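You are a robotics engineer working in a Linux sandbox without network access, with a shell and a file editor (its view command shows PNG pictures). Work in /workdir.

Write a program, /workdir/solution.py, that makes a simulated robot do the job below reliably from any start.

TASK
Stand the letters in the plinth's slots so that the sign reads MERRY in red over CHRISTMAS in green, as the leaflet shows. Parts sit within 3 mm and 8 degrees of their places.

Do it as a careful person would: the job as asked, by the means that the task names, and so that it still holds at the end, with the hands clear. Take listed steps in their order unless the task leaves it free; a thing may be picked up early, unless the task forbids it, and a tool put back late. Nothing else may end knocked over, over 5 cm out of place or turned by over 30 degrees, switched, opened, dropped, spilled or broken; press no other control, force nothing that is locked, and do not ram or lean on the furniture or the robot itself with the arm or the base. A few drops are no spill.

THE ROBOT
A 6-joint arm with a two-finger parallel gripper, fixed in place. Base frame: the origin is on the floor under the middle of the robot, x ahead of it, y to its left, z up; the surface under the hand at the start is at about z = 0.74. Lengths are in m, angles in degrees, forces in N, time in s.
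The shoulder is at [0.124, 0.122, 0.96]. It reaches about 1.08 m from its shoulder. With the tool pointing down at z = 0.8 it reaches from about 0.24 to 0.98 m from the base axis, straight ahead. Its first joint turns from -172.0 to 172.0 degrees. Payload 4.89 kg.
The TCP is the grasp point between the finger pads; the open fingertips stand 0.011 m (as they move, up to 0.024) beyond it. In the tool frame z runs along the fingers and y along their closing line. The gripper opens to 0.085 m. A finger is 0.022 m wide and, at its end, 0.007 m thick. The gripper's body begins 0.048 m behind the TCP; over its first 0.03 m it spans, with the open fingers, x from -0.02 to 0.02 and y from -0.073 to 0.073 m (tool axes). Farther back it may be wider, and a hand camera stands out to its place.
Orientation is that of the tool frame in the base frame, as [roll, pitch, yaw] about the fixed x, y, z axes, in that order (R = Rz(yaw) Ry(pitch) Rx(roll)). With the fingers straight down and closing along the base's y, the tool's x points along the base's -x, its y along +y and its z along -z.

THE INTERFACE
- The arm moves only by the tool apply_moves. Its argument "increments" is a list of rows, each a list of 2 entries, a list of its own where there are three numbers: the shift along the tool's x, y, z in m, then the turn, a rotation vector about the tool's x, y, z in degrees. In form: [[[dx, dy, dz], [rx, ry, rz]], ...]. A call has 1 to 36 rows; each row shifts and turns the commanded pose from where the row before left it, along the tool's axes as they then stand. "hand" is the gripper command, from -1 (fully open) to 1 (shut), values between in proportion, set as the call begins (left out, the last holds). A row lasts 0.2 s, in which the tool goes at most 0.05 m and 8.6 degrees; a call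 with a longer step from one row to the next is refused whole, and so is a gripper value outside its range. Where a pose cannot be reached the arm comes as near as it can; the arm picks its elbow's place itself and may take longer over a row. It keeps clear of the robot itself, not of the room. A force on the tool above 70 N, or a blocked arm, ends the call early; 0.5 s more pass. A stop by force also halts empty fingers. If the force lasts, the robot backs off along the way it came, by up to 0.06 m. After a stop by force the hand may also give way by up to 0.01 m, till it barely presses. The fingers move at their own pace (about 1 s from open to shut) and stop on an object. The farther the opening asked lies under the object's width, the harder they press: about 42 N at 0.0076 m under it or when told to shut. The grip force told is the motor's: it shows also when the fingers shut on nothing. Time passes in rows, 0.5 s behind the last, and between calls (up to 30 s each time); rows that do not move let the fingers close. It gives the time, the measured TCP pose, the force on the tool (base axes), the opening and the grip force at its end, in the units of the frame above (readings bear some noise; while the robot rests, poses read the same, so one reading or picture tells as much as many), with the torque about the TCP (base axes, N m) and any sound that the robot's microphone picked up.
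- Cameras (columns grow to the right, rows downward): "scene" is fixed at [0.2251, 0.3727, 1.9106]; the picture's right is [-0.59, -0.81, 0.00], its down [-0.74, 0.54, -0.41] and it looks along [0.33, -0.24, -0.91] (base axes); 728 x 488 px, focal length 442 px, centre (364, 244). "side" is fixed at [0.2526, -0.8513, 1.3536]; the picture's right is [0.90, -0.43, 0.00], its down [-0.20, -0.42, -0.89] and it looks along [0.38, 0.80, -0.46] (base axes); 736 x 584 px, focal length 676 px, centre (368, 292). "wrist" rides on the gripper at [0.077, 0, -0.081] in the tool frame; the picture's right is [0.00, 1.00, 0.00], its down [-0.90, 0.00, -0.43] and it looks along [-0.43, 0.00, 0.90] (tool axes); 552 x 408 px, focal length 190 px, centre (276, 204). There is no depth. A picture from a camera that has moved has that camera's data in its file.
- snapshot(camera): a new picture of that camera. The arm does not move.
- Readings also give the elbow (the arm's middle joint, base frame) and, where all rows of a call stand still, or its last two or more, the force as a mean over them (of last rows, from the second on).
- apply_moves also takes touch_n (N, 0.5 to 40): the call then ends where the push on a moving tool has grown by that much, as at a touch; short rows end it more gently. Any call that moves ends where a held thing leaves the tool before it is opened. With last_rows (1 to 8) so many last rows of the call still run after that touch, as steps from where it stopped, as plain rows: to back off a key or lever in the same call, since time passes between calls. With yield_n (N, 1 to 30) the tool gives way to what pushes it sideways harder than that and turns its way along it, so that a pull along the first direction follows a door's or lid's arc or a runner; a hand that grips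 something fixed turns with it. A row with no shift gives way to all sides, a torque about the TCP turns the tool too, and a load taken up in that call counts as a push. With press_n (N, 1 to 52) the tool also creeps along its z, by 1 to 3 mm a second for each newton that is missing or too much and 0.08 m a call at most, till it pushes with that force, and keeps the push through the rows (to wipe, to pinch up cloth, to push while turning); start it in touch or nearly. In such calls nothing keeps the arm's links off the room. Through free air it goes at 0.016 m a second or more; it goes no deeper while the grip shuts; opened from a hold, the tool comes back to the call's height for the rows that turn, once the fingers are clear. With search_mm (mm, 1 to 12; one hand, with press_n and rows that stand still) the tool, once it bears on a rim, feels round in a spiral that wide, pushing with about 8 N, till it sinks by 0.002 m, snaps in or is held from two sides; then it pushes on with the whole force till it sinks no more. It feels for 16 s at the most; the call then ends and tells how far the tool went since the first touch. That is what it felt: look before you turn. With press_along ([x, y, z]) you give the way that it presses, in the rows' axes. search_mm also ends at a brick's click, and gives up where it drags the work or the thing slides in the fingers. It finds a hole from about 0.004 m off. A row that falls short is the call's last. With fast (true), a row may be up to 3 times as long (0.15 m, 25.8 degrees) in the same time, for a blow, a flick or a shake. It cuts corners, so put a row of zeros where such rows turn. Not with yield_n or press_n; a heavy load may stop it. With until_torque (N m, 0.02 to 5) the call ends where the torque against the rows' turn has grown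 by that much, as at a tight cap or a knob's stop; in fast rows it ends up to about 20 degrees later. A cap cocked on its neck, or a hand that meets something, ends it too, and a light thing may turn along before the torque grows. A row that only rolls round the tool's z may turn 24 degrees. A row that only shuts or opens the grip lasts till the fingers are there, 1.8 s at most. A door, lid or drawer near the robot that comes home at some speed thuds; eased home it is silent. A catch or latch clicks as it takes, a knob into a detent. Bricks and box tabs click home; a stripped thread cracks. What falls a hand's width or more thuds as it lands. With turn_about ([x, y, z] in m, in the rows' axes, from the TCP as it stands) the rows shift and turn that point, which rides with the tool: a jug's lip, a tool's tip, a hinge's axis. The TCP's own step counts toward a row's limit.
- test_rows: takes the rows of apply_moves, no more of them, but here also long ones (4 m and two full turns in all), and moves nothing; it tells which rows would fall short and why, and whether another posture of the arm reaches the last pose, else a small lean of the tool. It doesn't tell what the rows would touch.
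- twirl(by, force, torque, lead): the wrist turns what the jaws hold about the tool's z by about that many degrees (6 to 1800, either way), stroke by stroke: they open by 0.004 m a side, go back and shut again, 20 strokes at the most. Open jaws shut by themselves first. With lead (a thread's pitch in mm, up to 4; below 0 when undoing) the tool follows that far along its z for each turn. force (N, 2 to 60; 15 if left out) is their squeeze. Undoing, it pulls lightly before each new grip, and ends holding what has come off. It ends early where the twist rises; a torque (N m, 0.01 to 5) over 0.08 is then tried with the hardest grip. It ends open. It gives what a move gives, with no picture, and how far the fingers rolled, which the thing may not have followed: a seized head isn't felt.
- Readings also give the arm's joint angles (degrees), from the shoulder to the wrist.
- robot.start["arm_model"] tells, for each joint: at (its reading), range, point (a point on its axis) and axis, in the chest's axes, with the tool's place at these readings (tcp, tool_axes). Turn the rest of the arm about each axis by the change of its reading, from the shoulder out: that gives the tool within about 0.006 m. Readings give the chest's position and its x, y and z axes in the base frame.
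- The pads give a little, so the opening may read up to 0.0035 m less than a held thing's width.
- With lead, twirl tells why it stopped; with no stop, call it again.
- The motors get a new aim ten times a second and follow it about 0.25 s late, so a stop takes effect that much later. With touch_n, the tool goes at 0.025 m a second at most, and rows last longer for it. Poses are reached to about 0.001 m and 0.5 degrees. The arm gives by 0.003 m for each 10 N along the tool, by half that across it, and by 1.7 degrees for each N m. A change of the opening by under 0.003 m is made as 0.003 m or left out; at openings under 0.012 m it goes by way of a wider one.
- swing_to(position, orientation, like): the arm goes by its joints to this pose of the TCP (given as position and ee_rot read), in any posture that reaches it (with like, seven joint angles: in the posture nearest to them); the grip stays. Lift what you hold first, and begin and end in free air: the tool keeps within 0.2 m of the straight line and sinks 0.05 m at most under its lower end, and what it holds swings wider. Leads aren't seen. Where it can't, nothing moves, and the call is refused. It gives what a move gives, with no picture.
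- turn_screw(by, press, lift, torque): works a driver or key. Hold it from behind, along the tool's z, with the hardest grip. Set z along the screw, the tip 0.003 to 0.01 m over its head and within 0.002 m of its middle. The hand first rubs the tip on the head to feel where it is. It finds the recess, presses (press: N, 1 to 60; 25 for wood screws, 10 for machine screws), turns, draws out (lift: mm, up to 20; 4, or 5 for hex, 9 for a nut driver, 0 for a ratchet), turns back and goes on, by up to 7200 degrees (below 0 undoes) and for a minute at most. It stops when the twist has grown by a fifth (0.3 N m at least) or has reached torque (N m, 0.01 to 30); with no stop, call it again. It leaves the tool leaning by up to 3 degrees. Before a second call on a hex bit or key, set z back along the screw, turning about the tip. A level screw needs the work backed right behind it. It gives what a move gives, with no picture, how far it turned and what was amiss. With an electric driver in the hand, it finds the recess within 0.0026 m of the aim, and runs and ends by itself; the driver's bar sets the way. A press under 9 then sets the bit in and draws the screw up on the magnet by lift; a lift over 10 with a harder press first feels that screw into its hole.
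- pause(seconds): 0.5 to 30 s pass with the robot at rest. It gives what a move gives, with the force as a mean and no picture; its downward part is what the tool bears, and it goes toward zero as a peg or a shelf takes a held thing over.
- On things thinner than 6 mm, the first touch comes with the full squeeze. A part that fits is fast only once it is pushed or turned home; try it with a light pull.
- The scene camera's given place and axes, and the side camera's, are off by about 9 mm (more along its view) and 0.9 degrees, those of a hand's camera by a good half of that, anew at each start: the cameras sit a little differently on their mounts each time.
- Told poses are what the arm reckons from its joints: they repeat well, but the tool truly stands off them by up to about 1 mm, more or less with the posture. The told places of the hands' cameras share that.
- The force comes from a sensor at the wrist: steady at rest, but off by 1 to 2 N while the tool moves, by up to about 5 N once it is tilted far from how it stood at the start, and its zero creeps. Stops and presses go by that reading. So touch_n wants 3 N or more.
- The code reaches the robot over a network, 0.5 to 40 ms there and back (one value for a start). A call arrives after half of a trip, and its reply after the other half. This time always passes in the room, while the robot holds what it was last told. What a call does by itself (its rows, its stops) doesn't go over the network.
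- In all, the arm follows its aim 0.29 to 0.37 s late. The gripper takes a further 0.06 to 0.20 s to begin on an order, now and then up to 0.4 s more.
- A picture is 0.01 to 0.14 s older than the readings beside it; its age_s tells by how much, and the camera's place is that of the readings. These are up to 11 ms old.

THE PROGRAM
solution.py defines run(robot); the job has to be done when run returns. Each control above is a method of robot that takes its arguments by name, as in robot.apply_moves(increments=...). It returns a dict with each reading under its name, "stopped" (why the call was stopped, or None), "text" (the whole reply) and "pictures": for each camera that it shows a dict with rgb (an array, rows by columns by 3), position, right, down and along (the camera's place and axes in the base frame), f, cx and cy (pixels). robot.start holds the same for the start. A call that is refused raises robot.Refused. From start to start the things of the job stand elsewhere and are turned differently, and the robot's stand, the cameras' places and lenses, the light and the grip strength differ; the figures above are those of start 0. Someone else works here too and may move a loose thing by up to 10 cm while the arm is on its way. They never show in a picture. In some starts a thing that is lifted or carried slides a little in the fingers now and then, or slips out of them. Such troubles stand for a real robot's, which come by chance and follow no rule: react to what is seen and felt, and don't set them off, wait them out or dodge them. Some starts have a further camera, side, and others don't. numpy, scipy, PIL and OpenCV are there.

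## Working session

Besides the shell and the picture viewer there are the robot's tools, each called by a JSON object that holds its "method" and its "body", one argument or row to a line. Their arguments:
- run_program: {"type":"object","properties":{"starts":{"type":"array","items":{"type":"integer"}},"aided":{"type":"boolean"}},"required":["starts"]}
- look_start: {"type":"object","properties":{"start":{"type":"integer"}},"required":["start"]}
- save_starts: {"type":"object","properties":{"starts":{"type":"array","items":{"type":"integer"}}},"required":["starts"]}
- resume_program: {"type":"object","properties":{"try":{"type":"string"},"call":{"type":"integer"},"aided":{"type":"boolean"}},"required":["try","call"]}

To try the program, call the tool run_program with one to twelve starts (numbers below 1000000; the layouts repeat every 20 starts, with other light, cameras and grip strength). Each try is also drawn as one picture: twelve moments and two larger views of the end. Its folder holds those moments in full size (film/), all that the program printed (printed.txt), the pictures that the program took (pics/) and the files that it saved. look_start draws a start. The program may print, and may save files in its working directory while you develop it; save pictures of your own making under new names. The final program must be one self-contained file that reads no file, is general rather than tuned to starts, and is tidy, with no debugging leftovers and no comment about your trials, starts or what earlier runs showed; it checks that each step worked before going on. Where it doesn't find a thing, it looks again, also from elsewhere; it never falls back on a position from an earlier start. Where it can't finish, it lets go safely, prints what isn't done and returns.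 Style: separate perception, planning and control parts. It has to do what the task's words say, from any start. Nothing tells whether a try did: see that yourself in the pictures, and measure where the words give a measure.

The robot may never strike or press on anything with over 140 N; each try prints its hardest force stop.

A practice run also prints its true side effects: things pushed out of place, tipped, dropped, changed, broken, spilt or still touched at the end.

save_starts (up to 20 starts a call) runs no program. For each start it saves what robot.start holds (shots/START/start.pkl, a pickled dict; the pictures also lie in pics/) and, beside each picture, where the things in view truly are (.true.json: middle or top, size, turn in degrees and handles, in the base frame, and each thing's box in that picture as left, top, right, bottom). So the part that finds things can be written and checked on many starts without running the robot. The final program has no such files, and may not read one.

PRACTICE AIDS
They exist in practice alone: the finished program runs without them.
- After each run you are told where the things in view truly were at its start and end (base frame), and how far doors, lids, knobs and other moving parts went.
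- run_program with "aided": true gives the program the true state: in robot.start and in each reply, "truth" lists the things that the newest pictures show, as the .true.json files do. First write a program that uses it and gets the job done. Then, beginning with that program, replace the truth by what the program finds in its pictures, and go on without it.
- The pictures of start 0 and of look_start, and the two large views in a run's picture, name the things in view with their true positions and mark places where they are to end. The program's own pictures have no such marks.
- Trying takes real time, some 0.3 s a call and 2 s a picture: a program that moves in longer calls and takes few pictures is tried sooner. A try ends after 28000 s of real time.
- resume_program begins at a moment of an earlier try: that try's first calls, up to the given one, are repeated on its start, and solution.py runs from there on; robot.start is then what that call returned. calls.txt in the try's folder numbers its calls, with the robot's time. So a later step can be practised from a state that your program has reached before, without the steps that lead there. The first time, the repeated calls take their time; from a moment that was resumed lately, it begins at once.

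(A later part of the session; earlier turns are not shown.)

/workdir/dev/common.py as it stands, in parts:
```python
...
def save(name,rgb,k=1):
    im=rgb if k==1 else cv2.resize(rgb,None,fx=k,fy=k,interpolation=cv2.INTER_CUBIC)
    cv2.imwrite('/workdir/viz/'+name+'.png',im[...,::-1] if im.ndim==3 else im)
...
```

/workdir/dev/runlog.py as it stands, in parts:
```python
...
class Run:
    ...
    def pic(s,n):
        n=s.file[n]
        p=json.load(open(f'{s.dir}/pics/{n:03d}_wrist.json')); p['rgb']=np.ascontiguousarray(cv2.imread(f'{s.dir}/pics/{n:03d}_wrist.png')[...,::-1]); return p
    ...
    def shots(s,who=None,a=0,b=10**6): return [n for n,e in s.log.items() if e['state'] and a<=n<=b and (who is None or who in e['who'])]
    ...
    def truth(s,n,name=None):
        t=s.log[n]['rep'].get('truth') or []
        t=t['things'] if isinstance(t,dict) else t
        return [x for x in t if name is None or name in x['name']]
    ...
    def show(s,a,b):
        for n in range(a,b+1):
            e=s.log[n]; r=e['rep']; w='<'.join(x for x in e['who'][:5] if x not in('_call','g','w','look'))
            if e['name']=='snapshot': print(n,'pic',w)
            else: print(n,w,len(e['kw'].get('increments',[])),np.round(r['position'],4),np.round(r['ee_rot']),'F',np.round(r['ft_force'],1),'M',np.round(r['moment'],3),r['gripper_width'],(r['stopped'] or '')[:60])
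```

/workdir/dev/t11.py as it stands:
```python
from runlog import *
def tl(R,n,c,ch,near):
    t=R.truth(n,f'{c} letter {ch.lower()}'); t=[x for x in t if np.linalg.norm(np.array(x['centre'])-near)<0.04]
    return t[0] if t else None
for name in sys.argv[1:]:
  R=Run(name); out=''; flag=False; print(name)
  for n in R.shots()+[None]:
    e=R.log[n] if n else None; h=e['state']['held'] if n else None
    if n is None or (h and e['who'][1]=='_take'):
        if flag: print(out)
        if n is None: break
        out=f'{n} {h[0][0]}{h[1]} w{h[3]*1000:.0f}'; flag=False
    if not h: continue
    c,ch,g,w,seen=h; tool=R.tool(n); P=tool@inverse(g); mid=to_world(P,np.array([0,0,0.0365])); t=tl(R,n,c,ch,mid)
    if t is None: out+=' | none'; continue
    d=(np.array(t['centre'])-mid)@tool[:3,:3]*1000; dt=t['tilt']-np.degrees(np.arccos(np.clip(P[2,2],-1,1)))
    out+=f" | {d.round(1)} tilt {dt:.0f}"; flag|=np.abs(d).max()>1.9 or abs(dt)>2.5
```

{"method": "run_program", "body": {
  "starts": [7,8,9,10,11,12,13],
  "aided": true
}}

```text
start 7: the program ran to its end; ended at 727 s after 391 calls; force stops 0; side effects: none; picture: runs/011_start7/film.png
truly, at the start (base frame, m): red letter m middle [0.904, 0.387, 0.776], turned 158.0 degrees; red letter e middle [0.928, -0.37, 0.776], turned -26.0 degrees; red letter r middle [0.488, -0.205, 0.776], turned 112.0 degrees; red letter r middle [0.887, -0.207, 0.776], turned 112.0 degrees; red letter y middle [0.817, -0.198, 0.776], turned 178.0 degrees; green letter c middle [0.874, 0.487, 0.776], turned 32.0 degrees; green letter h middle [0.569, 0.107, 0.776], turned 85.0 degrees; green letter r middle [0.827, -0.266, 0.776], turned -154.0 degrees; green letter i middle [0.484, -0.319, 0.776],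 turned -2.0 degrees; green letter s middle [0.499, 0.347, 0.776], turned -110.0 degrees; green letter t middle [0.433, 0.255, 0.776], turned -114.0 degrees; green letter m middle [0.797, 0.08, 0.776], turned 102.0 degrees; green letter a middle [0.87, -0.325, 0.776], turned 89.0 degrees; green letter s middle [0.513, 0.451, 0.776], turned 161.0 degrees; green letter n middle [0.591, 0.339, 0.782], turned -90.0 degrees; stepped sign plinth middle [0.684, 0.06, 0.781], turned -90.0 degrees
truly, at the end (base frame, m): red letter m middle [0.724, 0.152, 0.844], turned -90.0 degrees; red letter e middle [0.724, 0.106, 0.844], turned -90.0 degrees; red letter r middle [0.724, 0.014, 0.844], turned -90.0 degrees; red letter r middle [0.724, 0.06, 0.844], turned -90.0 degrees; red letter y middle [0.724, -0.032, 0.844], turned -90.0 degrees; green letter c middle [0.648, 0.244, 0.788], turned -90.0 degrees; green letter h middle [0.648, 0.198, 0.788], turned 90.0 degrees; green letter r middle [0.648, 0.152, 0.788], turned -90.0 degrees; green letter i middle [0.648, 0.106, 0.788], turned 90.0 degrees; green letter s middle [0.648, -0.124, 0.788], turned -90.0 degrees; green letter t middle [0.648, 0.014, 0.788], turned -90.0 degrees; green letter m middle [0.648, -0.032, 0.788], turned 90.0 degrees; green letter a middle [0.648, -0.078, 0.788], turned -90.0 degrees; green letter s middle [0.648, 0.06, 0.788], turned -90.0 degrees; stepped sign plinth middle [0.684, 0.06, 0.781], turned -90.0 degrees; green letter n middle [0.591, 0.339, 0.782], turned -90.0 degrees
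[77] red M>slot F15 d-0.4,-0.1,0.2; [98] red E>slot F15 d-0.3,0.0,0.1; [119] red R>slot F0 d0.3,0.2,-0.1; [140] red R>slot F0 d-0.4,0.5,0.2; [161] red Y>slot F0 d-0.2,-0.2,0.1; [182] green C>slot F15 d0.0,-0.0,0.2; [203] green H>slot F0 d-0.2,-0.5,0.3; [224] green R>slot F0 d0.1,0.2,0.1; [245] green I>slot F0 d-0.5,0.3,0.4; [266] green S>slot F0 d-0.2,0.1,0.4; [287] green T>slot F0 d-0.5,0.1,0.1; [308] green M>slot F15 d-0.3,0.2,1.0; [329] green A>slot F0 d0.2,-0.0,-0.1; [350] green S>slot F0 d0.0,-0.1,-0.3; The sign reads MERRY CHRISTMAS.
calls 391 cpu 46 t 727.3

start 8: the program ran to its end; ended at 769 s after 396 calls; force stops 0; side effects: none; picture: runs/011_start8/film.png
truly, at the start (base frame, m): red letter m middle [0.584, 0.551, 0.776], turned 76.0 degrees; red letter e middle [0.584, -0.184, 0.782], turned -90.0 degrees; red letter r middle [0.491, -0.054, 0.776], turned -147.0 degrees; red letter r middle [0.584, -0.256, 0.782], turned -90.0 degrees; red letter y middle [0.808, -0.157, 0.776], turned 178.0 degrees; green letter c middle [0.523, 0.593, 0.776], turned -105.0 degrees; green letter h middle [0.48, 0.535, 0.776], turned 16.0 degrees; green letter r middle [0.82, -0.299, 0.776], turned 158.0 degrees; green letter i middle [0.441, -0.236, 0.776], turned -131.0 degrees; green letter s middle [0.409, 0.281, 0.776], turned 171.0 degrees; green letter t middle [0.526, 0.258, 0.776], turned 110.0 degrees; green letter m middle [0.826, 0.46, 0.776], turned -49.0 degrees; green letter a middle [0.644, -0.184, 0.782], turned -90.0 degrees; green letter s middle [0.845, 0.402, 0.776], turned 87.0 degrees; stepped sign plinth middle [0.634, 0.11, 0.781], turned -90.0 degrees; red letter o middle [0.704, -0.184, 0.782], turned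 -90.0 degrees
truly, at the end (base frame, m): red letter m middle [0.674, 0.202, 0.844], turned -90.0 degrees; red letter e middle [0.674, 0.156, 0.844], turned -90.0 degrees; red letter r middle [0.674, 0.064, 0.844], turned -90.0 degrees; red letter r middle [0.674, 0.11, 0.844], turned -90.0 degrees; red letter y middle [0.674, 0.018, 0.844], turned 90.0 degrees; green letter c middle [0.598, 0.294, 0.788], turned -90.0 degrees; green letter h middle [0.598, 0.248, 0.788], turned -90.0 degrees; green letter r middle [0.598, 0.202, 0.788], turned -90.0 degrees; green letter i middle [0.598, 0.156, 0.788], turned -90.0 degrees; green letter s middle [0.598, -0.073, 0.788], turned -90.0 degrees; green letter t middle [0.598, 0.064, 0.788], turned 90.0 degrees; green letter m middle [0.598, 0.018, 0.788], turned -90.0 degrees; green letter a middle [0.598, -0.028, 0.788], turned 90.0 degrees; green letter s middle [0.598, 0.11, 0.788], turned -90.0 degrees; stepped sign plinth middle [0.634, 0.11, 0.781], turned -90.0 degrees; green letter n middle [0.524, 0.404, 0.782], turned -90.0 degrees
[77] red M>slot F0 d0.6,1.0,-0.1; [99] red E>slot F0 d0.4,0.5,0.1; [120] red R>slot F0 d1.0,0.2,-0.4; [141] red R>slot F0 d0.4,0.3,0.2; [162] red Y>slot F0 d0.6,1.0,0.1; [184] green C>slot F0 d0.5,-0.3,0.2; [205] green H>slot F0 d0.6,1.2,0.7; [227] green R>slot F0 d0.9,0.3,0.2; [248] green I>slot F0 d0.5,-0.1,0.3; [269] green S>slot F0 d1.2,0.6,-0.1; [290] green T>slot F0 d0.4,-0.1,0.0; [312] green M>slot F0 d0.4,0.1,0.1; [333] green A>slot F0 d0.5,0.7,-0.2; [354] green S>slot F0 d0.1,-0.2,-0.5; The sign reads MERRY CHRISTMAS.
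calls 396 cpu 40 t 768.9

start 9: the program ran to its end; ended at 759 s after 394 calls; force stops 0; side effects: none; picture: runs/011_start9/film.png
truly, at the start (base frame, m): red letter m middle [0.731, 0.18, 0.776], turned 73.0 degrees; red letter e middle [0.415, -0.366, 0.776], turned -130.0 degrees; red letter r middle [0.448, -0.108, 0.776], turned 126.0 degrees; red letter r middle [0.901, -0.207, 0.776], turned 12.0 degrees; red letter y middle [0.801, -0.247, 0.776], turned -79.0 degrees; green letter c middle [0.808, 0.339, 0.776], turned 82.0 degrees; green letter h middle [0.798, 0.429, 0.776], turned -155.0 degrees; green letter r middle [0.739, -0.148, 0.776], turned -127.0 degrees; green letter i middle [0.645, -0.187, 0.776], turned 7.0 degrees; green letter s middle [0.544, 0.524, 0.776], turned 107.0 degrees; green letter t middle [0.607, 0.493, 0.776], turned -19.0 degrees; green letter m middle [0.359, 0.354, 0.776], turned 157.0 degrees; green letter a middle [0.792, -0.309, 0.776], turned -16.0 degrees; green letter s middle [0.513, 0.167, 0.776], turned 170.0 degrees; stepped sign plinth middle [0.634, 0.06, 0.781], turned -90.0 degrees; leaflet middle [0.874, 0.06, 0.873], turned -90.0 degrees
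truly, at the end (base frame, m): red letter m middle [0.674, 0.152, 0.844], turned 90.0 degrees; red letter e middle [0.674, 0.106, 0.844], turned -90.0 degrees; red letter r middle [0.674, 0.061, 0.844], turned -90.0 degrees; red letter r middle [0.674, 0.015, 0.844], turned -90.0 degrees; red letter y middle [0.674, -0.032, 0.844], turned -90.0 degrees; green letter c middle [0.598, 0.245, 0.788], turned -90.0 degrees; green letter h middle [0.598, 0.199, 0.788], turned -90.0 degrees; green letter r middle [0.598, 0.153, 0.788], turned -90.0 degrees; green letter i middle [0.598, 0.107, 0.788], turned 90.0 degrees; green letter s middle [0.598, 0.06, 0.788], turned -90.0 degrees; green letter t middle [0.598, 0.014, 0.788], turned -90.0 degrees; green letter m middle [0.598, -0.031, 0.788], turned 90.0 degrees; green letter a middle [0.598, -0.077, 0.788], turned 90.0 degrees; green letter s middle [0.598, -0.123, 0.788], turned -90.0 degrees; stepped sign plinth middle [0.634, 0.06, 0.781], turned -90.0 degrees; green letter n middle [0.524, 0.354, 0.782], turned -90.0 degrees
[77] red M>slot F0 d0.3,-0.2,0.9; [98] red E>slot F0 d0.5,-0.2,0.4; [119] red R>slot F0 d-0.0,-0.2,0.0; [140] red R>slot F30 d-0.0,0.3,0.3; [162] red Y>slot F0 d-0.1,0.2,0.6; [183] green C>slot F0 d0.1,-1.2,0.4; [204] green H>slot F0 d0.1,-0.8,0.6; [225] green R>slot F0 d0.0,0.1,0.8; [246] green I>slot F0 d-0.1,-0.9,0.8; [267] green S>slot F0 d0.9,-0.6,0.1; [289] green T>slot F0 d0.6,-0.6,0.2; [311] green M>slot F0 d0.4,0.1,1.1; [332] green A>slot F0 d0.2,-0.9,0.6; [353] green S>slot F0 d-0.2,-0.8,0.2; The sign reads MERRY CHRISTMAS.
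calls 394 cpu 42 t 759.0

start 10: the program ran to its end; ended at 2915 s after 1576 calls; force stops 0; side effects: none; picture: runs/011_start10/film.png
truly, at the start (base frame, m): red letter m middle [0.438, 0.474, 0.776], turned 140.0 degrees; red letter e middle [0.808, -0.253, 0.776], turned -70.0 degrees; red letter r middle [0.429, -0.024, 0.776], turned -39.0 degrees; red letter r middle [0.584, -0.206, 0.782], turned -90.0 degrees; red letter y middle [0.852, -0.181, 0.776], turned 110.0 degrees; green letter c middle [0.456, 0.266, 0.776], turned -165.0 degrees; green letter h middle [0.447, 0.61, 0.776], turned -29.0 degrees; green letter r middle [0.704, -0.206, 0.782], turned -90.0 degrees; green letter i middle [0.449, -0.192, 0.776], turned -168.0 degrees; green letter s middle [0.725, 0.263, 0.776], turned -98.0 degrees; green letter t middle [0.55, 0.632, 0.776], turned 163.0 degrees; green letter m middle [0.52, 0.202, 0.776], turned -140.0 degrees; green letter a middle [0.644, -0.134, 0.782], turned -90.0 degrees; green letter s middle [0.767, 0.507, 0.776], turned 53.0 degrees; red letter o middle [0.704, -0.134, 0.782], turned -90.0 degrees; dark letter holder middle [0.614, -0.17, 0.75], turned -90.0 degrees
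truly, at the end (base frame, m): red letter m middle [0.674, 0.252, 0.844], turned 91.0 degrees; red letter e middle [0.674, 0.206, 0.844], turned -90.0 degrees; red letter r middle [0.674, 0.114, 0.844], turned -90.0 degrees; red letter r middle [0.674, 0.16, 0.844], turned -90.0 degrees; red letter y middle [0.674, 0.068, 0.844], turned 90.0 degrees; green letter c middle [0.598, 0.344, 0.788], turned -90.0 degrees; green letter h middle [0.598, 0.298, 0.788], turned 90.0 degrees; green letter r middle [0.598, 0.252, 0.788], turned -90.0 degrees; green letter i middle [0.598, 0.206, 0.788], turned -90.0 degrees; green letter s middle [0.598, -0.024, 0.788], turned -90.0 degrees; green letter t middle [0.598, 0.115, 0.789], turned -90.0 degrees; green letter m middle [0.593, 0.069, 0.792], turned -134.0 degrees; green letter a middle [0.42, 0.164, 0.776], turned -90.0 degrees; green letter s middle [0.598, 0.16, 0.788], turned -90.0 degrees; stepped sign plinth middle [0.634, 0.16, 0.781], turned -90.0 degrees; red letter o middle [0.704, -0.134, 0.782], turned -90.0 degrees
d to take the green M.
Trying again: no way was found to take the green M.
Trying again: no way was found to take the green M.
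Trying again: no way was found to take the green M.
Trying again: no way was found to take the green M.
Trying again: no way was found to take the green M.
Trying again: no way was found to take the green M.
[576] green A>table F0 d0.2,-1.2,0.1; [598] green A>table F0 d-0.2,-0.5,0.3; [616] green A>table F0 d0.2,0.2,0.2; [634] green A>table F0 d-0.2,-0.1,-0.0; [652] green A>table F0 d0.2,-0.3,0.4; [670] green A>table F0 d-0.0,-0.3,0.3; [688] green A>table F0 d-0.1,0.1,0.0; [706] green A>table F0 d-0.1,-0.1,0.3; [724] green S>slot F15; Trying again: the plinth is not where it was.
d-0.5,0.4,0.4 [766] green S>slot F0 d-0.3,-0.2,-0.1;   check: empty ['green M', 'green A']
Trying again: no way was found to take the green M.
Trying again: no way was found to take the green M.
Trying again: no way was found to take the green M.
Trying again: no way was found to take the green M.
Trying again: no way was found to take the green M.
Trying again: no way was found to take the green M.
Trying again: no way was found to take the green M.
Trying again: no way was found to take the green M.
Trying again: no way was found to take the green M.
[1029] green A>table F0 d0.5,0.1,0.0; [1047] green A>table F0 d0.1,0.5,0.1; [1065] green A>table F0 d0.3,-0.1,0.2; [1083] green A>table F0 d0.7,0.0,0.1; [1101] green A>table F0 d0.8,-0.1,0.1; [1119] green A>table F0 d0.1,0.0,-0.0; [1137] green A>table F0 d0.1,0.2,0.0; [1155] green A>table F0 d0.3,-0.2,0.1;   check: empty ['green M', 'green A']
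Trying again: no way was found to take the green M.
Trying again: no way was found to take the green M.
Trying again: no way was found to take the green M.
Trying again: no way was found to take the green M.
Trying again: no way was found to take the green M.
Trying again: no way was found to take the green M.
Trying again: no way was found to take the green M.
Trying again: no way was found to take the green M.
Trying again: no way was found to take the green M.
[1412] green A>table F0 d-0.0,-0.2,-0.6; [1430] green A>table F0 d-0.0,-0.1,0.5; [1448] green A>table F0 d-0.1,0.2,0.2; [1466] green A>table F0 d0.3,-0.2,0.4; [1484] green A>table F0 d-0.1,-0.6,0.1; [1502] green A>table F0 d-0.1,0.2,0.0; [1520] green A>table F0 d-0.1,0.1,0.0; [1538] green A>table F0 d-0.3,-0.3,0.3;   check: empty ['green M', 'green A']
Not in place: green M, green A
calls 1576 cpu 267 t 2914.5

start 11: the program ran to its end; ended at 902 s after 480 calls; force stops 0; side effects: none; picture: runs/011_start11/film.png
truly, at the start (base frame, m): red letter m middle [0.85, 0.36, 0.776], turned 38.0 degrees; red letter e middle [0.858, -0.294, 0.776], turned 94.0 degrees; red letter r middle [0.502, -0.223, 0.776], turned -166.0 degrees; red letter r middle [0.584, -0.406, 0.782], turned -90.0 degrees; red letter y middle [0.805, -0.449, 0.776], turned 96.0 degrees; green letter c middle [0.345, 0.19, 0.776], turned 120.0 degrees; green letter h middle [0.796, 0.233, 0.776], turned -66.0 degrees; green letter r middle [0.426, -0.39, 0.758], turned 3.0 degrees; green letter i middle [0.524, -0.406, 0.782], turned -90.0 degrees; green letter s middle [0.519, 0.034, 0.776], turned -163.0 degrees; green letter t middle [0.471, 0.271, 0.776], turned 21.0 degrees; green letter m middle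 [0.87, 0.276, 0.776], turned -123.0 degrees; green letter a middle [0.826, -0.352, 0.776], turned -138.0 degrees; green letter s middle [0.444, -0.004, 0.776], turned -16.0 degrees; green letter n middle [0.524, 0.254, 0.782], turned -90.0 degrees; pale letter holder middle [0.614, 0.29, 0.75], turned -90.0 degrees
truly, at the end (base frame, m): red letter m middle [0.674, 0.053, 0.844], turned 90.0 degrees; red letter e middle [0.674, 0.006, 0.844], turned -89.0 degrees; red letter r middle [0.674, -0.085, 0.844], turned -90.0 degrees; red letter r middle [0.674, -0.04, 0.844], turned -90.0 degrees; red letter y middle [0.674, -0.131, 0.844], turned -90.0 degrees; green letter c middle [0.598, 0.145, 0.788], turned -90.0 degrees; green letter h middle [0.598, 0.098, 0.788], turned 90.0 degrees; green letter r middle [0.598, 0.052, 0.788], turned -90.0 degrees; green letter i middle [0.598, 0.007, 0.788], turned 90.0 degrees; green letter s middle [0.598, -0.04, 0.788], turned -89.0 degrees; green letter t middle [0.598, -0.086, 0.788], turned 91.0 degrees; green letter m middle [0.598, -0.132, 0.788], turned 91.0 degrees; green letter a middle [0.598, -0.178, 0.788], turned -89.0 degrees; green letter s middle [0.598, -0.224, 0.788], turned -89.0 degrees; green letter n middle [0.524, 0.254, 0.782], turned -90.0 degrees; stepped sign plinth middle [0.634, -0.04, 0.781], turned -90.0 degrees
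[77] red M>slot F0 d0.4,-0.1,0.7; 
  [113] STOP _push_home in row 5: it sank and bears again, or is held from two sides; 
[98] red E>slot F0 d0.7,-0.5,0.2; [120] red R>slot F0 d0.6,0.1,0.0; 
  [150] STOP go in row 9: the held thing left the tool; the commanded pose is 
[141] red R>slot F0; Trying again: the red R slipped out of the fingers.
[175] red R>table E7356 d0.6,0.1,4.1; [193] red R>table E3145 d-0.1,-0.8,-0.0; [212] red R>slot F0 d0.0,-0.7,0.5; [233] red Y>slot F0 d0.5,-0.4,-0.4; [259] green C>slot F0 d0.5,-0.9,0.6; [280] green H>slot F0 d0.6,-1.0,0.1; [301] green R>slot F51 d-0.1,0.4,0.3; [322] green I>slot F0 d-0.0,-0.7,1.0; 
  [358] STOP _push_home in row 5: it sank and bears again, or is held from two sides; 
[343] green S>slot F0 d0.4,-0.4,7.7; [375] green T>slot F0 d0.6,-0.6,0.3; [396] green M>slot F0 d0.6,-0.4,-0.2; [418] green A>slot F0 d0.2,-0.5,-0.2; [439] green S>slot F0 d0.6,-0.1,-0.0; The sign reads MERRY CHRISTMAS.
calls 480 cpu 44 t 902.1

start 12: the program ran to its end; ended at 852 s after 436 calls; force stops 0; side effects: none; picture: runs/011_start12/film.png
truly, at the start (base frame, m): red letter m middle [0.788, 0.075, 0.776], turned 38.0 degrees; red letter e middle [0.892, -0.266, 0.776], turned 68.0 degrees; red letter r middle [0.539, -0.218, 0.776], turned -166.0 degrees; red letter r middle [0.455, -0.367, 0.776], turned -172.0 degrees; red letter y middle [0.795, -0.09, 0.776], turned 173.0 degrees; green letter c middle [0.457, 0.19, 0.776], turned 133.0 degrees; green letter h middle [0.875, 0.25, 0.776], turned -164.0 degrees; green letter r middle [0.794, -0.147, 0.776], turned 60.0 degrees; green letter i middle [0.726, -0.228, 0.746], turned -90.0 degrees; green letter s middle [0.542, 0.082, 0.776], turned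 86.0 degrees; green letter t middle [0.929, 0.312, 0.776], turned 144.0 degrees; green letter m middle [0.49, 0.32, 0.776], turned -46.0 degrees; green letter a middle [0.856, -0.346, 0.776], turned 93.0 degrees; green letter s middle [0.521, 0.238, 0.776], turned -21.0 degrees; dark letter holder middle [0.664, -0.32, 0.75], turned -90.0 degrees
truly, at the end (base frame, m): red letter m middle [0.724, 0.103, 0.844], turned -90.0 degrees; red letter e middle [0.724, 0.056, 0.844], turned -90.0 degrees; red letter r middle [0.724, 0.01, 0.844], turned -90.0 degrees; red letter r middle [0.724, -0.036, 0.844], turned -90.0 degrees; red letter y middle [0.724, -0.082, 0.844], turned -90.0 degrees; green letter c middle [0.648, 0.194, 0.788], turned -90.0 degrees; green letter h middle [0.648, 0.148, 0.788], turned -90.0 degrees; green letter r middle [0.648, 0.103, 0.788], turned -90.0 degrees; green letter i middle [0.648, 0.056, 0.788], turned 90.0 degrees; green letter s middle [0.648, 0.01, 0.788], turned -90.0 degrees; green letter t middle [0.648, -0.036, 0.788], turned 90.0 degrees; green letter m middle [0.648, -0.082, 0.788], turned 90.0 degrees; green letter a middle [0.648, -0.128, 0.788], turned 90.0 degrees; green letter s middle [0.648, -0.173, 0.788], turned -90.0 degrees; stepped sign plinth middle [0.684, 0.01, 0.781], turned -90.0 degrees; green letter n middle [0.574, 0.304, 0.782], turned -90.0 degrees
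[77] red M>slot F0 d-0.6,-0.2,0.8; [99] red E>slot F15 d-0.2,0.3,0.3; 
  [135] STOP _push_home in row 5: it sank and bears again, or is held from two sides; 
[120] red R>slot F0 d-0.4,1.3,0.5; [142] red R>slot F0 d-0.5,0.7,0.1; [163] red Y>slot F0 d-0.3,0.3,0.3; [184] green C>slot F0 d-0.2,0.3,0.1; [205] green H>slot F0 d-0.7,0.0,0.9; [226] green R>slot F0 d-0.3,0.1,0.1; [249] green I>table E7315 d0.3,0.0,1.5; [267] green I>table E845 d0.2,-0.5,1.0; [285] green I>slot F0 d-0.2,0.5,0.2; [306] green S>slot F0 d-0.6,-0.4,0.0; 
  [343] STOP _push_home in row 5: it sank and bears again, or is held from two sides; 
[328] green T>slot F15 d-0.3,-1.0,1.2; 
  [366] STOP _push_home in row 5: it sank and bears again, or is held from two sides; 
[350] green M>slot F0 d-0.5,0.6,0.2; [373] green A>slot F0 d-0.3,-0.1,0.4; [394] green S>slot F0 d-0.4,-0.6,0.1; The sign reads MERRY CHRISTMAS.
calls 436 cpu 41 t 851.7

start 13: the program ran to its end; ended at 844 s after 431 calls; force stops 0; side effects: none; picture: runs/011_start13/film.png
truly, at the start (base frame, m): red letter m middle [0.588, 0.293, 0.776], turned -118.0 degrees; red letter e middle [0.872, -0.091, 0.758], turned 43.0 degrees; red letter r middle [0.58, -0.04, 0.776], turned -95.0 degrees; red letter r middle [0.534, -0.267, 0.776], turned -93.0 degrees; red letter y middle [0.872, -0.194, 0.776], turned -49.0 degrees; green letter c middle [0.894, 0.521, 0.776], turned 90.0 degrees; green letter h middle [0.559, 0.58, 0.776], turned 108.0 degrees; green letter r middle [0.719, -0.076, 0.776], turned -176.0 degrees; green letter i middle [0.889, -0.113, 0.776], turned 12.0 degrees; green letter s middle [0.833, 0.338, 0.776], turned 127.0 degrees; green letter t middle [0.617, 0.373, 0.776], turned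 55.0 degrees; green letter m middle [0.528, 0.316, 0.776], turned -177.0 degrees; green letter a middle [0.851, 0.024, 0.776], turned 92.0 degrees; green letter s middle [0.949, 0.424, 0.776], turned -138.0 degrees; dark letter holder middle [0.714, -0.17, 0.75], turned -90.0 degrees; red christmas t-shirt middle [0.725, -0.356, 0.782], its own corners (two of the hem, then the upper outer ends) [[0.718, -0.284, 0.746], [0.736, -0.354, 0.745], [0.625, -0.399, 0.745], [0.805, -0.303, 0.745]], the middle of its top edge [0.71, -0.414, 0.751], 18% lying open
truly, at the end (base frame, m): red letter m middle [0.774, 0.252, 0.844], turned 90.0 degrees; red letter e middle [0.774, 0.206, 0.844], turned -90.0 degrees; red letter r middle [0.774, 0.16, 0.844], turned -90.0 degrees; red letter r middle [0.774, 0.114, 0.844], turned -90.0 degrees; red letter y middle [0.774, 0.068, 0.844], turned 90.0 degrees; green letter c middle [0.698, 0.344, 0.788], turned -90.0 degrees; green letter h middle [0.698, 0.298, 0.788], turned -91.0 degrees; green letter r middle [0.698, 0.252, 0.788], turned -90.0 degrees; green letter i middle [0.698, 0.206, 0.788], turned 90.0 degrees; green letter s middle [0.698, 0.16, 0.788], turned -90.0 degrees; green letter t middle [0.698, 0.114, 0.788], turned 90.0 degrees; green letter m middle [0.698, 0.068, 0.788], turned -90.0 degrees; green letter a middle [0.698, 0.022, 0.788], turned 90.0 degrees; green letter s middle [0.698, -0.024, 0.788], turned -90.0 degrees; stepped sign plinth middle [0.734, 0.16, 0.781], turned -90.0 degrees; red letter o middle [0.804, -0.134, 0.782], turned -90.0 degrees
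[77] red M>slot F0 d-0.1,0.4,0.4; [98] red E>table F5 d1.1,1.5,0.3; [116] red E>slot F50 d-0.1,0.4,0.5; [137] red R>slot F0 d0.1,0.5,-0.1; [158] red R>slot F0 d-0.4,0.3,0.6; [180] red Y>slot F0 d-0.3,0.7,0.4; [201] green C>slot F30 d-0.3,0.6,0.3; 
  [238] STOP _push_home in row 5: it sank and bears again, or is held from two sides; 
[222] green H>slot F0 d-0.3,0.6,0.4; [245] green R>slot F0 d-0.2,0.8,0.6; [266] green I>slot F0 d-0.2,0.3,1.1; [287] green S>slot F0 d-0.4,1.0,-0.3; [308] green T>slot F0 d0.0,-0.1,0.4; [329] green M>slot F0 d0.3,0.4,1.1; [350] green A>slot F0 d0.2,0.6,-0.1; [371] green S>table F17 d0.2,-0.1,-0.3; [389] green S>slot F0 d-0.3,0.3,0.2; The sign reads MERRY CHRISTMAS.
calls 431 cpu 43 t 844.0
```

```bash
cd /workdir/dev; export OMP_NUM_THREADS=1 OPENBLAS_NUM_THREADS=1; head -c 1500 ../runs/011_start10/printed.txt; echo; python t11.py 011_start7 011_start8 011_start9 011_start10 011_start11 011_start12 011_start13
```

```text
  [93] STOP _push_home in row 5: it sank and bears again, or is held from two sides; 
[77] red M>slot F0 d-0.9,-1.5,0.3; 
  [115] STOP _push_home in row 5: it sank and bears again, or is held from two sides; 
[100] red E>slot F0 d-1.2,-1.4,1.4; [122] red R>slot F0 d-0.2,-0.0,-0.2; [143] red R>slot F0 d-0.3,-0.9,-0.0; [164] red Y>slot F0 d-0.2,0.1,-0.0; [185] green C>slot F0 d-0.4,-0.2,0.4; [206] green H>slot F0 d-0.4,-0.3,0.5; [227] green R>slot F0 d-0.4,0.3,0.3; 
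  [259] STOP go in row 11: the held thing left the tool; the commanded pose is

  [260] STOP rise in row 3: the held thing left the tool; the commanded pose is 
[248] green I>slot F0; Trying again: the green I slipped out of the fingers.
[284] green I>slot F0 d-0.1,-0.1,0.5; [305] green S>slot F0 d-0.2,-0.9,0.4; [327] green T>slot F0 d-0.4,-0.4,0.2; 
  [359] STOP go in row 8: the held thing left the tool; the commanded pose is 
[348] green M>slot F0; Trying again: the green M slipped out of the fingers.
Trying again: no way was found to take the green M.
Trying again: no way was found to take the green M.
Trying again: no way was found to take the green M.
Trying again: no way was found to take the green M.
Trying again: no way was found to take the green M.
Trying again: no way was found to take the green M.
Trying again: no way was found to take the green M.
Trying again: no way was found to take the green M.
[576] green A>table F0 d0.2,-1.2,0.1; [598] green A>table F0 d-0.2,-0.5,0.3; [616] green A>table F0 d0.2,
011_start7
011_start8
011_start9
011_start10
255 gI w12 | [-0.3 -0.   0. ] tilt 0 | [-1.2 -0.   2.9] tilt -0
011_start11
84 rM w12 | [-0.4  0.6  2.5] tilt 0 | [-0.6  0.1  1.8] tilt 1 | [-0.5  0.3  1.8] tilt 1
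105 rE w12 | [-0.8 -0.5  1.9] tilt -0 | [0.5 0.3 0.9] tilt -0 | [0.3 0.1 1. ] tilt -0
182 rR w73 | [-1.9 -0.4  2.5] tilt 0 | [-2.9  0.7  3.7] tilt 1
287 gH w12 | [-0.3 -0.   1.9] tilt -0 | [-0.9 -0.   1.3] tilt -0 | [-1.5 -0.   0.5] tilt -0
329 gI w12 | [-0.3 -0.4  2.2] tilt -0 | [-0.3  0.2  1.8] tilt -0 | [-0.8 -0.6  1.1] tilt -0
350 gS w12 | [-0.3  0.1  0.8] tilt -0 | [-0.6 -0.1  6.9] tilt 0 | [-1.1 -0.5  9.9] tilt 3
011_start12
011_start13
```

```bash
cd /workdir/dev; export OMP_NUM_THREADS=1 OPENBLAS_NUM_THREADS=1; cat > t16.py <<'EOF'
from runlog import *
R=Run('011_start10'); R.show(349,364)
print(R.truth(380,'green letter m'))
ns=R.shots(None,360,400); print(ns)
ims=[R.pic(n)['rgb'] for n in ns[:12:2]]
save('a.png',np.vstack([np.hstack(ims[:3]),np.hstack(ims[3:6])]))
R.show(254,262)
R=Run('011_start11'); R.show(147,152); R.show(349,362)
EOF
python t16.py; cat common.py | head -30
```

```text
349 set_opening<prepare<_take<carry_out 2 [0.5214 0.283  0.8641] [-180.   45.  180.] F [ 1.3 -0.6 -0.7] M [ 0.05  0.05 -0.04] 0.0301 
350 follow<go<_take<carry_out 12 [0.5209 0.2026 0.8516] [ 180.    0. -140.] F [ 1.4  0.3 -0.5] M [-0.04  0.22 -0.02] 0.0301 
351 pic _take<carry_out<_advance
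352 follow<_take<carry_out 8 [0.5213 0.2029 0.8088] [ 180.    0. -141.] F [1.8 0.9 0.1] M [-0.13  0.27  0.  ] 0.0301 
353 set_opening<_take<carry_out 2 [0.5213 0.2029 0.8088] [ 180.    0. -141.] F [1.7 0.9 0.3] M [-0.14  0.25  0.  ] 0.0122 
354 set_opening<_take<carry_out 1 [0.5213 0.2029 0.8088] [ 180.    0. -141.] F [1.6 1.  0.2] M [-0.14  0.22  0.  ] 0.0122 
355 pic _take<carry_out<_advance
356 follow<_lift<_take<carry_out 8 [0.5213 0.2028 0.8387] [ 180.    0. -141.] F [ 1.4  1.  -0.9] M [-0.16  0.2  -0.02] 0.0122 
357 follow<go<_carry<_hover 11 [0.5983 0.0697 0.9056] [180.   0. -90.] F [ 0.9  1.  -0.4] M [-0.15  0.13 -0.02] 0.0122 
358 pic _hover<_insert<carry_out
359 follow<go<_carry<_hover 11 [0.6072 0.0294 0.9251] [180.   0. -85.] F [ 1.   0.5 -0.4] M [-0.07  0.14  0.  ] 0.0 stopped in row 8: the held thing left the tool; the commande
360 follow<rise<_check_hold<_carry 7 [0.6071 0.0294 1.0045] [180.   0. -85.] F [ 0.8  1.1 -0.6] M [-0.16  0.13 -0.03] 0.0 
361 follow<go<_visit<_views_of 4 [0.6695 0.0286 0.9482] [-180.    0.  -90.] F [ 0.9  0.5 -1.6] M [-0.1   0.14  0.  ] 0.0 
362 pic _visit<_views_of<search<_advance
363 follow<go<_visit<_views_of 5 [ 0.5664 -0.0772  0.9493] [-180.   25.  -90.] F [ 0.9 -1.9  0.5] M [0.22 0.14 0.05] 0.0 
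364 pic _visit<_views_of<search<_advance
[{'name': 'green letter m', 'centre': [0.593, 0.069, 0.792], 'size': [0.04, 0.013, 0.073], 'yaw': -134.0, 'tilt': 63, 'foot_top_z': [0.757, 0.827]}]
[362, 364, 366, 368, 370, 372, 374, 376, 378, 380, 382, 384, 386, 388, 390, 392, 394, 396, 398, 400]
254 set_opening<_take<carry_out 1 [ 0.4487 -0.1911  0.7946] [-180.   -0.   10.] F [ 1.1  0.9 -0.4] M [-0.14  0.17  0.  ] 0.0122 
255 pic _take<carry_out<_advance
256 follow<_lift<_take<carry_out 8 [ 0.4487 -0.1908  0.8249] [-180.   -0.   10.] F [ 1.2  0.7 -1.4] M [-0.11  0.16 -0.02] 0.0122 
257 follow<go<_carry<_hover 34 [0.598  0.2075 0.8895] [180.  -0. -90.] F [ 0.8 -0.1 -1.2] M [-0.01  0.1  -0.01] 0.0122 
258 pic _hover<_insert<carry_out
259 follow<go<_carry<_hover 11 [0.6027 0.2033 0.8628] [-179.   -1.  -89.] F [0.  0.9 4.4] M [-0.22  0.01 -0.01] 0.0 stopped in row 11: the held thing left the tool; the command
260 follow<rise<_check_hold<_carry 7 [0.6029 0.2027 0.8949] [-180.   -1.  -89.] F [ 0.1  0.3 -1.3] M [-0.05  0.01 -0.01] 0.0 stopped in row 3: the held thing left the tool; the commande
261 follow<go<_visit<_views_of 3 [0.6158 0.2029 0.9495] [-180.    0.  -90.] F [ 0.4  0.8 -1.2] M [-0.13  0.05 -0.03] 0.0 
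262 pic _visit<_views_of<search<_advance
147 set_opening<_take<carry_out 1 [ 0.5018 -0.2233  0.8031] [ 180.    0. -166.] F [-0.1  0.2  1. ] M [-0.02  0.01  0.01] 0.012 
148 pic _take<carry_out<_advance
149 follow<_lift<_take<carry_out 8 [ 0.5018 -0.2231  0.8331] [ 180.    0. -166.] F [-0.1 -0.6 -0.6] M [ 0.09 -0.03  0.  ] 0.012 
150 follow<go<_carry<_hover 11 [ 0.6504 -0.1038  0.9398] [-180.   -0. -100.] F [-0.6 -0.3  0.2] M [ 0.04 -0.1   0.  ] 0.0 stopped in row 9: the held thing left the tool; the commande
151 follow<rise<_check_hold<_carry 7 [ 0.6504 -0.1034  1.0195] [-180.   -0. -100.] F [-0.6 -0.4  0.4] M [ 0.07 -0.09 -0.01] 0.0 
152 follow<go<_visit<_views_of 3 [ 0.6372 -0.1034  0.95  ] [-180.   -0.  -90.] F [-0.7  1.   1. ] M [-0.13 -0.11  0.02] 0.0 
349 set_opening<_take<carry_out 1 [0.5183 0.0336 0.8098] [ 180.    0. -163.] F [ 0.2  0.7 -0.2] M [-0.1   0.02  0.01] 0.012 
350 pic _take<carry_out<_advance
351 follow<_lift<_take<carry_out 8 [0.5187 0.0337 0.839 ] [ 180.    0. -163.] F [ 0.5  0.2 -0.5] M [-0.03  0.07  0.  ] 0.012 
352 follow<go<_carry<_hover 14 [ 0.5978 -0.0398  0.9079] [-180.   -0.  -90.] F [-0.3  0.4 -0.4] M [-0.06 -0.04  0.  ] 0.012 
353 pic _hover<_insert<carry_out
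354 follow<go<_carry<_hover 3 [ 0.5977 -0.0397  0.8519] [180.   0. -90.] F [-0.1  0.7  0.4] M [-0.08 -0.01  0.01] 0.012 
355 pic _hover<_insert<carry_out
356 follow<_push_home<_insert<carry_out 4 [ 0.5982 -0.04    0.8444] [180.   0. -90.] F [ 0.1 -0.1  0.6] M [ 0.   -0.04 -0.01] 0.012 stopped in row 4: the force on the tool changed by as much a
357 follow<_push_home<_insert<carry_out 16 [ 0.5983 -0.0402  0.8444] [180.   0. -90.] F [-0.1  0.1  0.6] M [ 0.   -0.07  0.  ] 0.012 stopped in row 4: the force on the tool changed by as much a
358 press_down<_push_home<_insert<carry_out 5 [ 0.5988 -0.0413  0.8309] [179.  -0. -90.] F [0.2 0.  0.7] M [ 0.02 -0.03  0.01] 0.012 stopped in row 5: it sank and bears again, or is held from t
359 press_down<_push_home<_insert<carry_out 5 [ 0.5987 -0.0408  0.8303] [180.  -0. -90.] F [-0.9  0.9 17.2] M [ 0.08  0.04 -0.04] 0.012 
360 follow<_insert<carry_out 4 [ 0.5984 -0.0408  0.8303] [180.  -0. -90.] F [1.3 1.3 2.9] M [-0.13  0.03  0.02] 0.012 
361 follow<_push_home<_insert<carry_out 4 [ 0.5976 -0.04    0.8387] [180.  -0. -90.] F [ 1.5 -1.6 -2.2] M [-0.23 -0.03 -0.04] 0.012 
362 follow<_push_home<_insert<carry_out 14 [ 0.5978 -0.0401  0.8302] [180.   0. -90.] F [-0.1 -0.2  1.2] M [-0.1  -0.12 -0.02] 0.012 stopped in row 9: the force on the tool changed by as much a
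import pickle, json, numpy as np, cv2, glob
def load(s):
    return pickle.load(open(f'/workdir/shots/{s}/start.pkl','rb'))
def truth(s):
    out={}
    for f in glob.glob(f'/workdir/shots/{s}/pics/*.true.json'):
        for t in json.load(open(f))['things']:
            out[(t['name'],tuple(t['centre']))]=t
    return list(out.values())
def save(name,rgb,k=1):
    im=rgb if k==1 else cv2.resize(rgb,None,fx=k,fy=k,interpolation=cv2.INTER_CUBIC)
    cv2.imwrite('/workdir/viz/'+name+'.png',im[...,::-1] if im.ndim==3 else im)
def ray(p,u,v):
    return np.array(p['along'])+(u-p['cx'])/p['f']*np.array(p['right'])+(v-p['cy'])/p['f']*np.array(p['down'])
def onplane(p,u,v,val=0.74,ax=2):
    d=ray(p,u,v); o=np.array(p['position']); return o+d*(val-o[ax])/d[ax]
def proj(p,X):
    d=np.asarray(X)-p['position']; z=d@p['along']
    return np.stack([p['cx']+p['f']*(d@p['right'])/z,p['cy']+p['f']*(d@p['down'])/z],-1)
def ortho(p,z=0.74,x=(0.15,1.25),y=(-0.7,1.2),res=0.002):
    X,Y=np.meshgrid(np.arange(x[1],x[0],-res),np.arange(y[1],y[0],-res),indexing='ij')
    uv=proj(p,np.stack([X,Y,np.full_like(X,z)],-1)).astype(np.float32)
    return cv2.remap(p['rgb'],uv[...,0],uv[...,1],cv2.INTER_LINEAR)
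np.set_printoptions(precision=4,suppress=True,linewidth=200)
```

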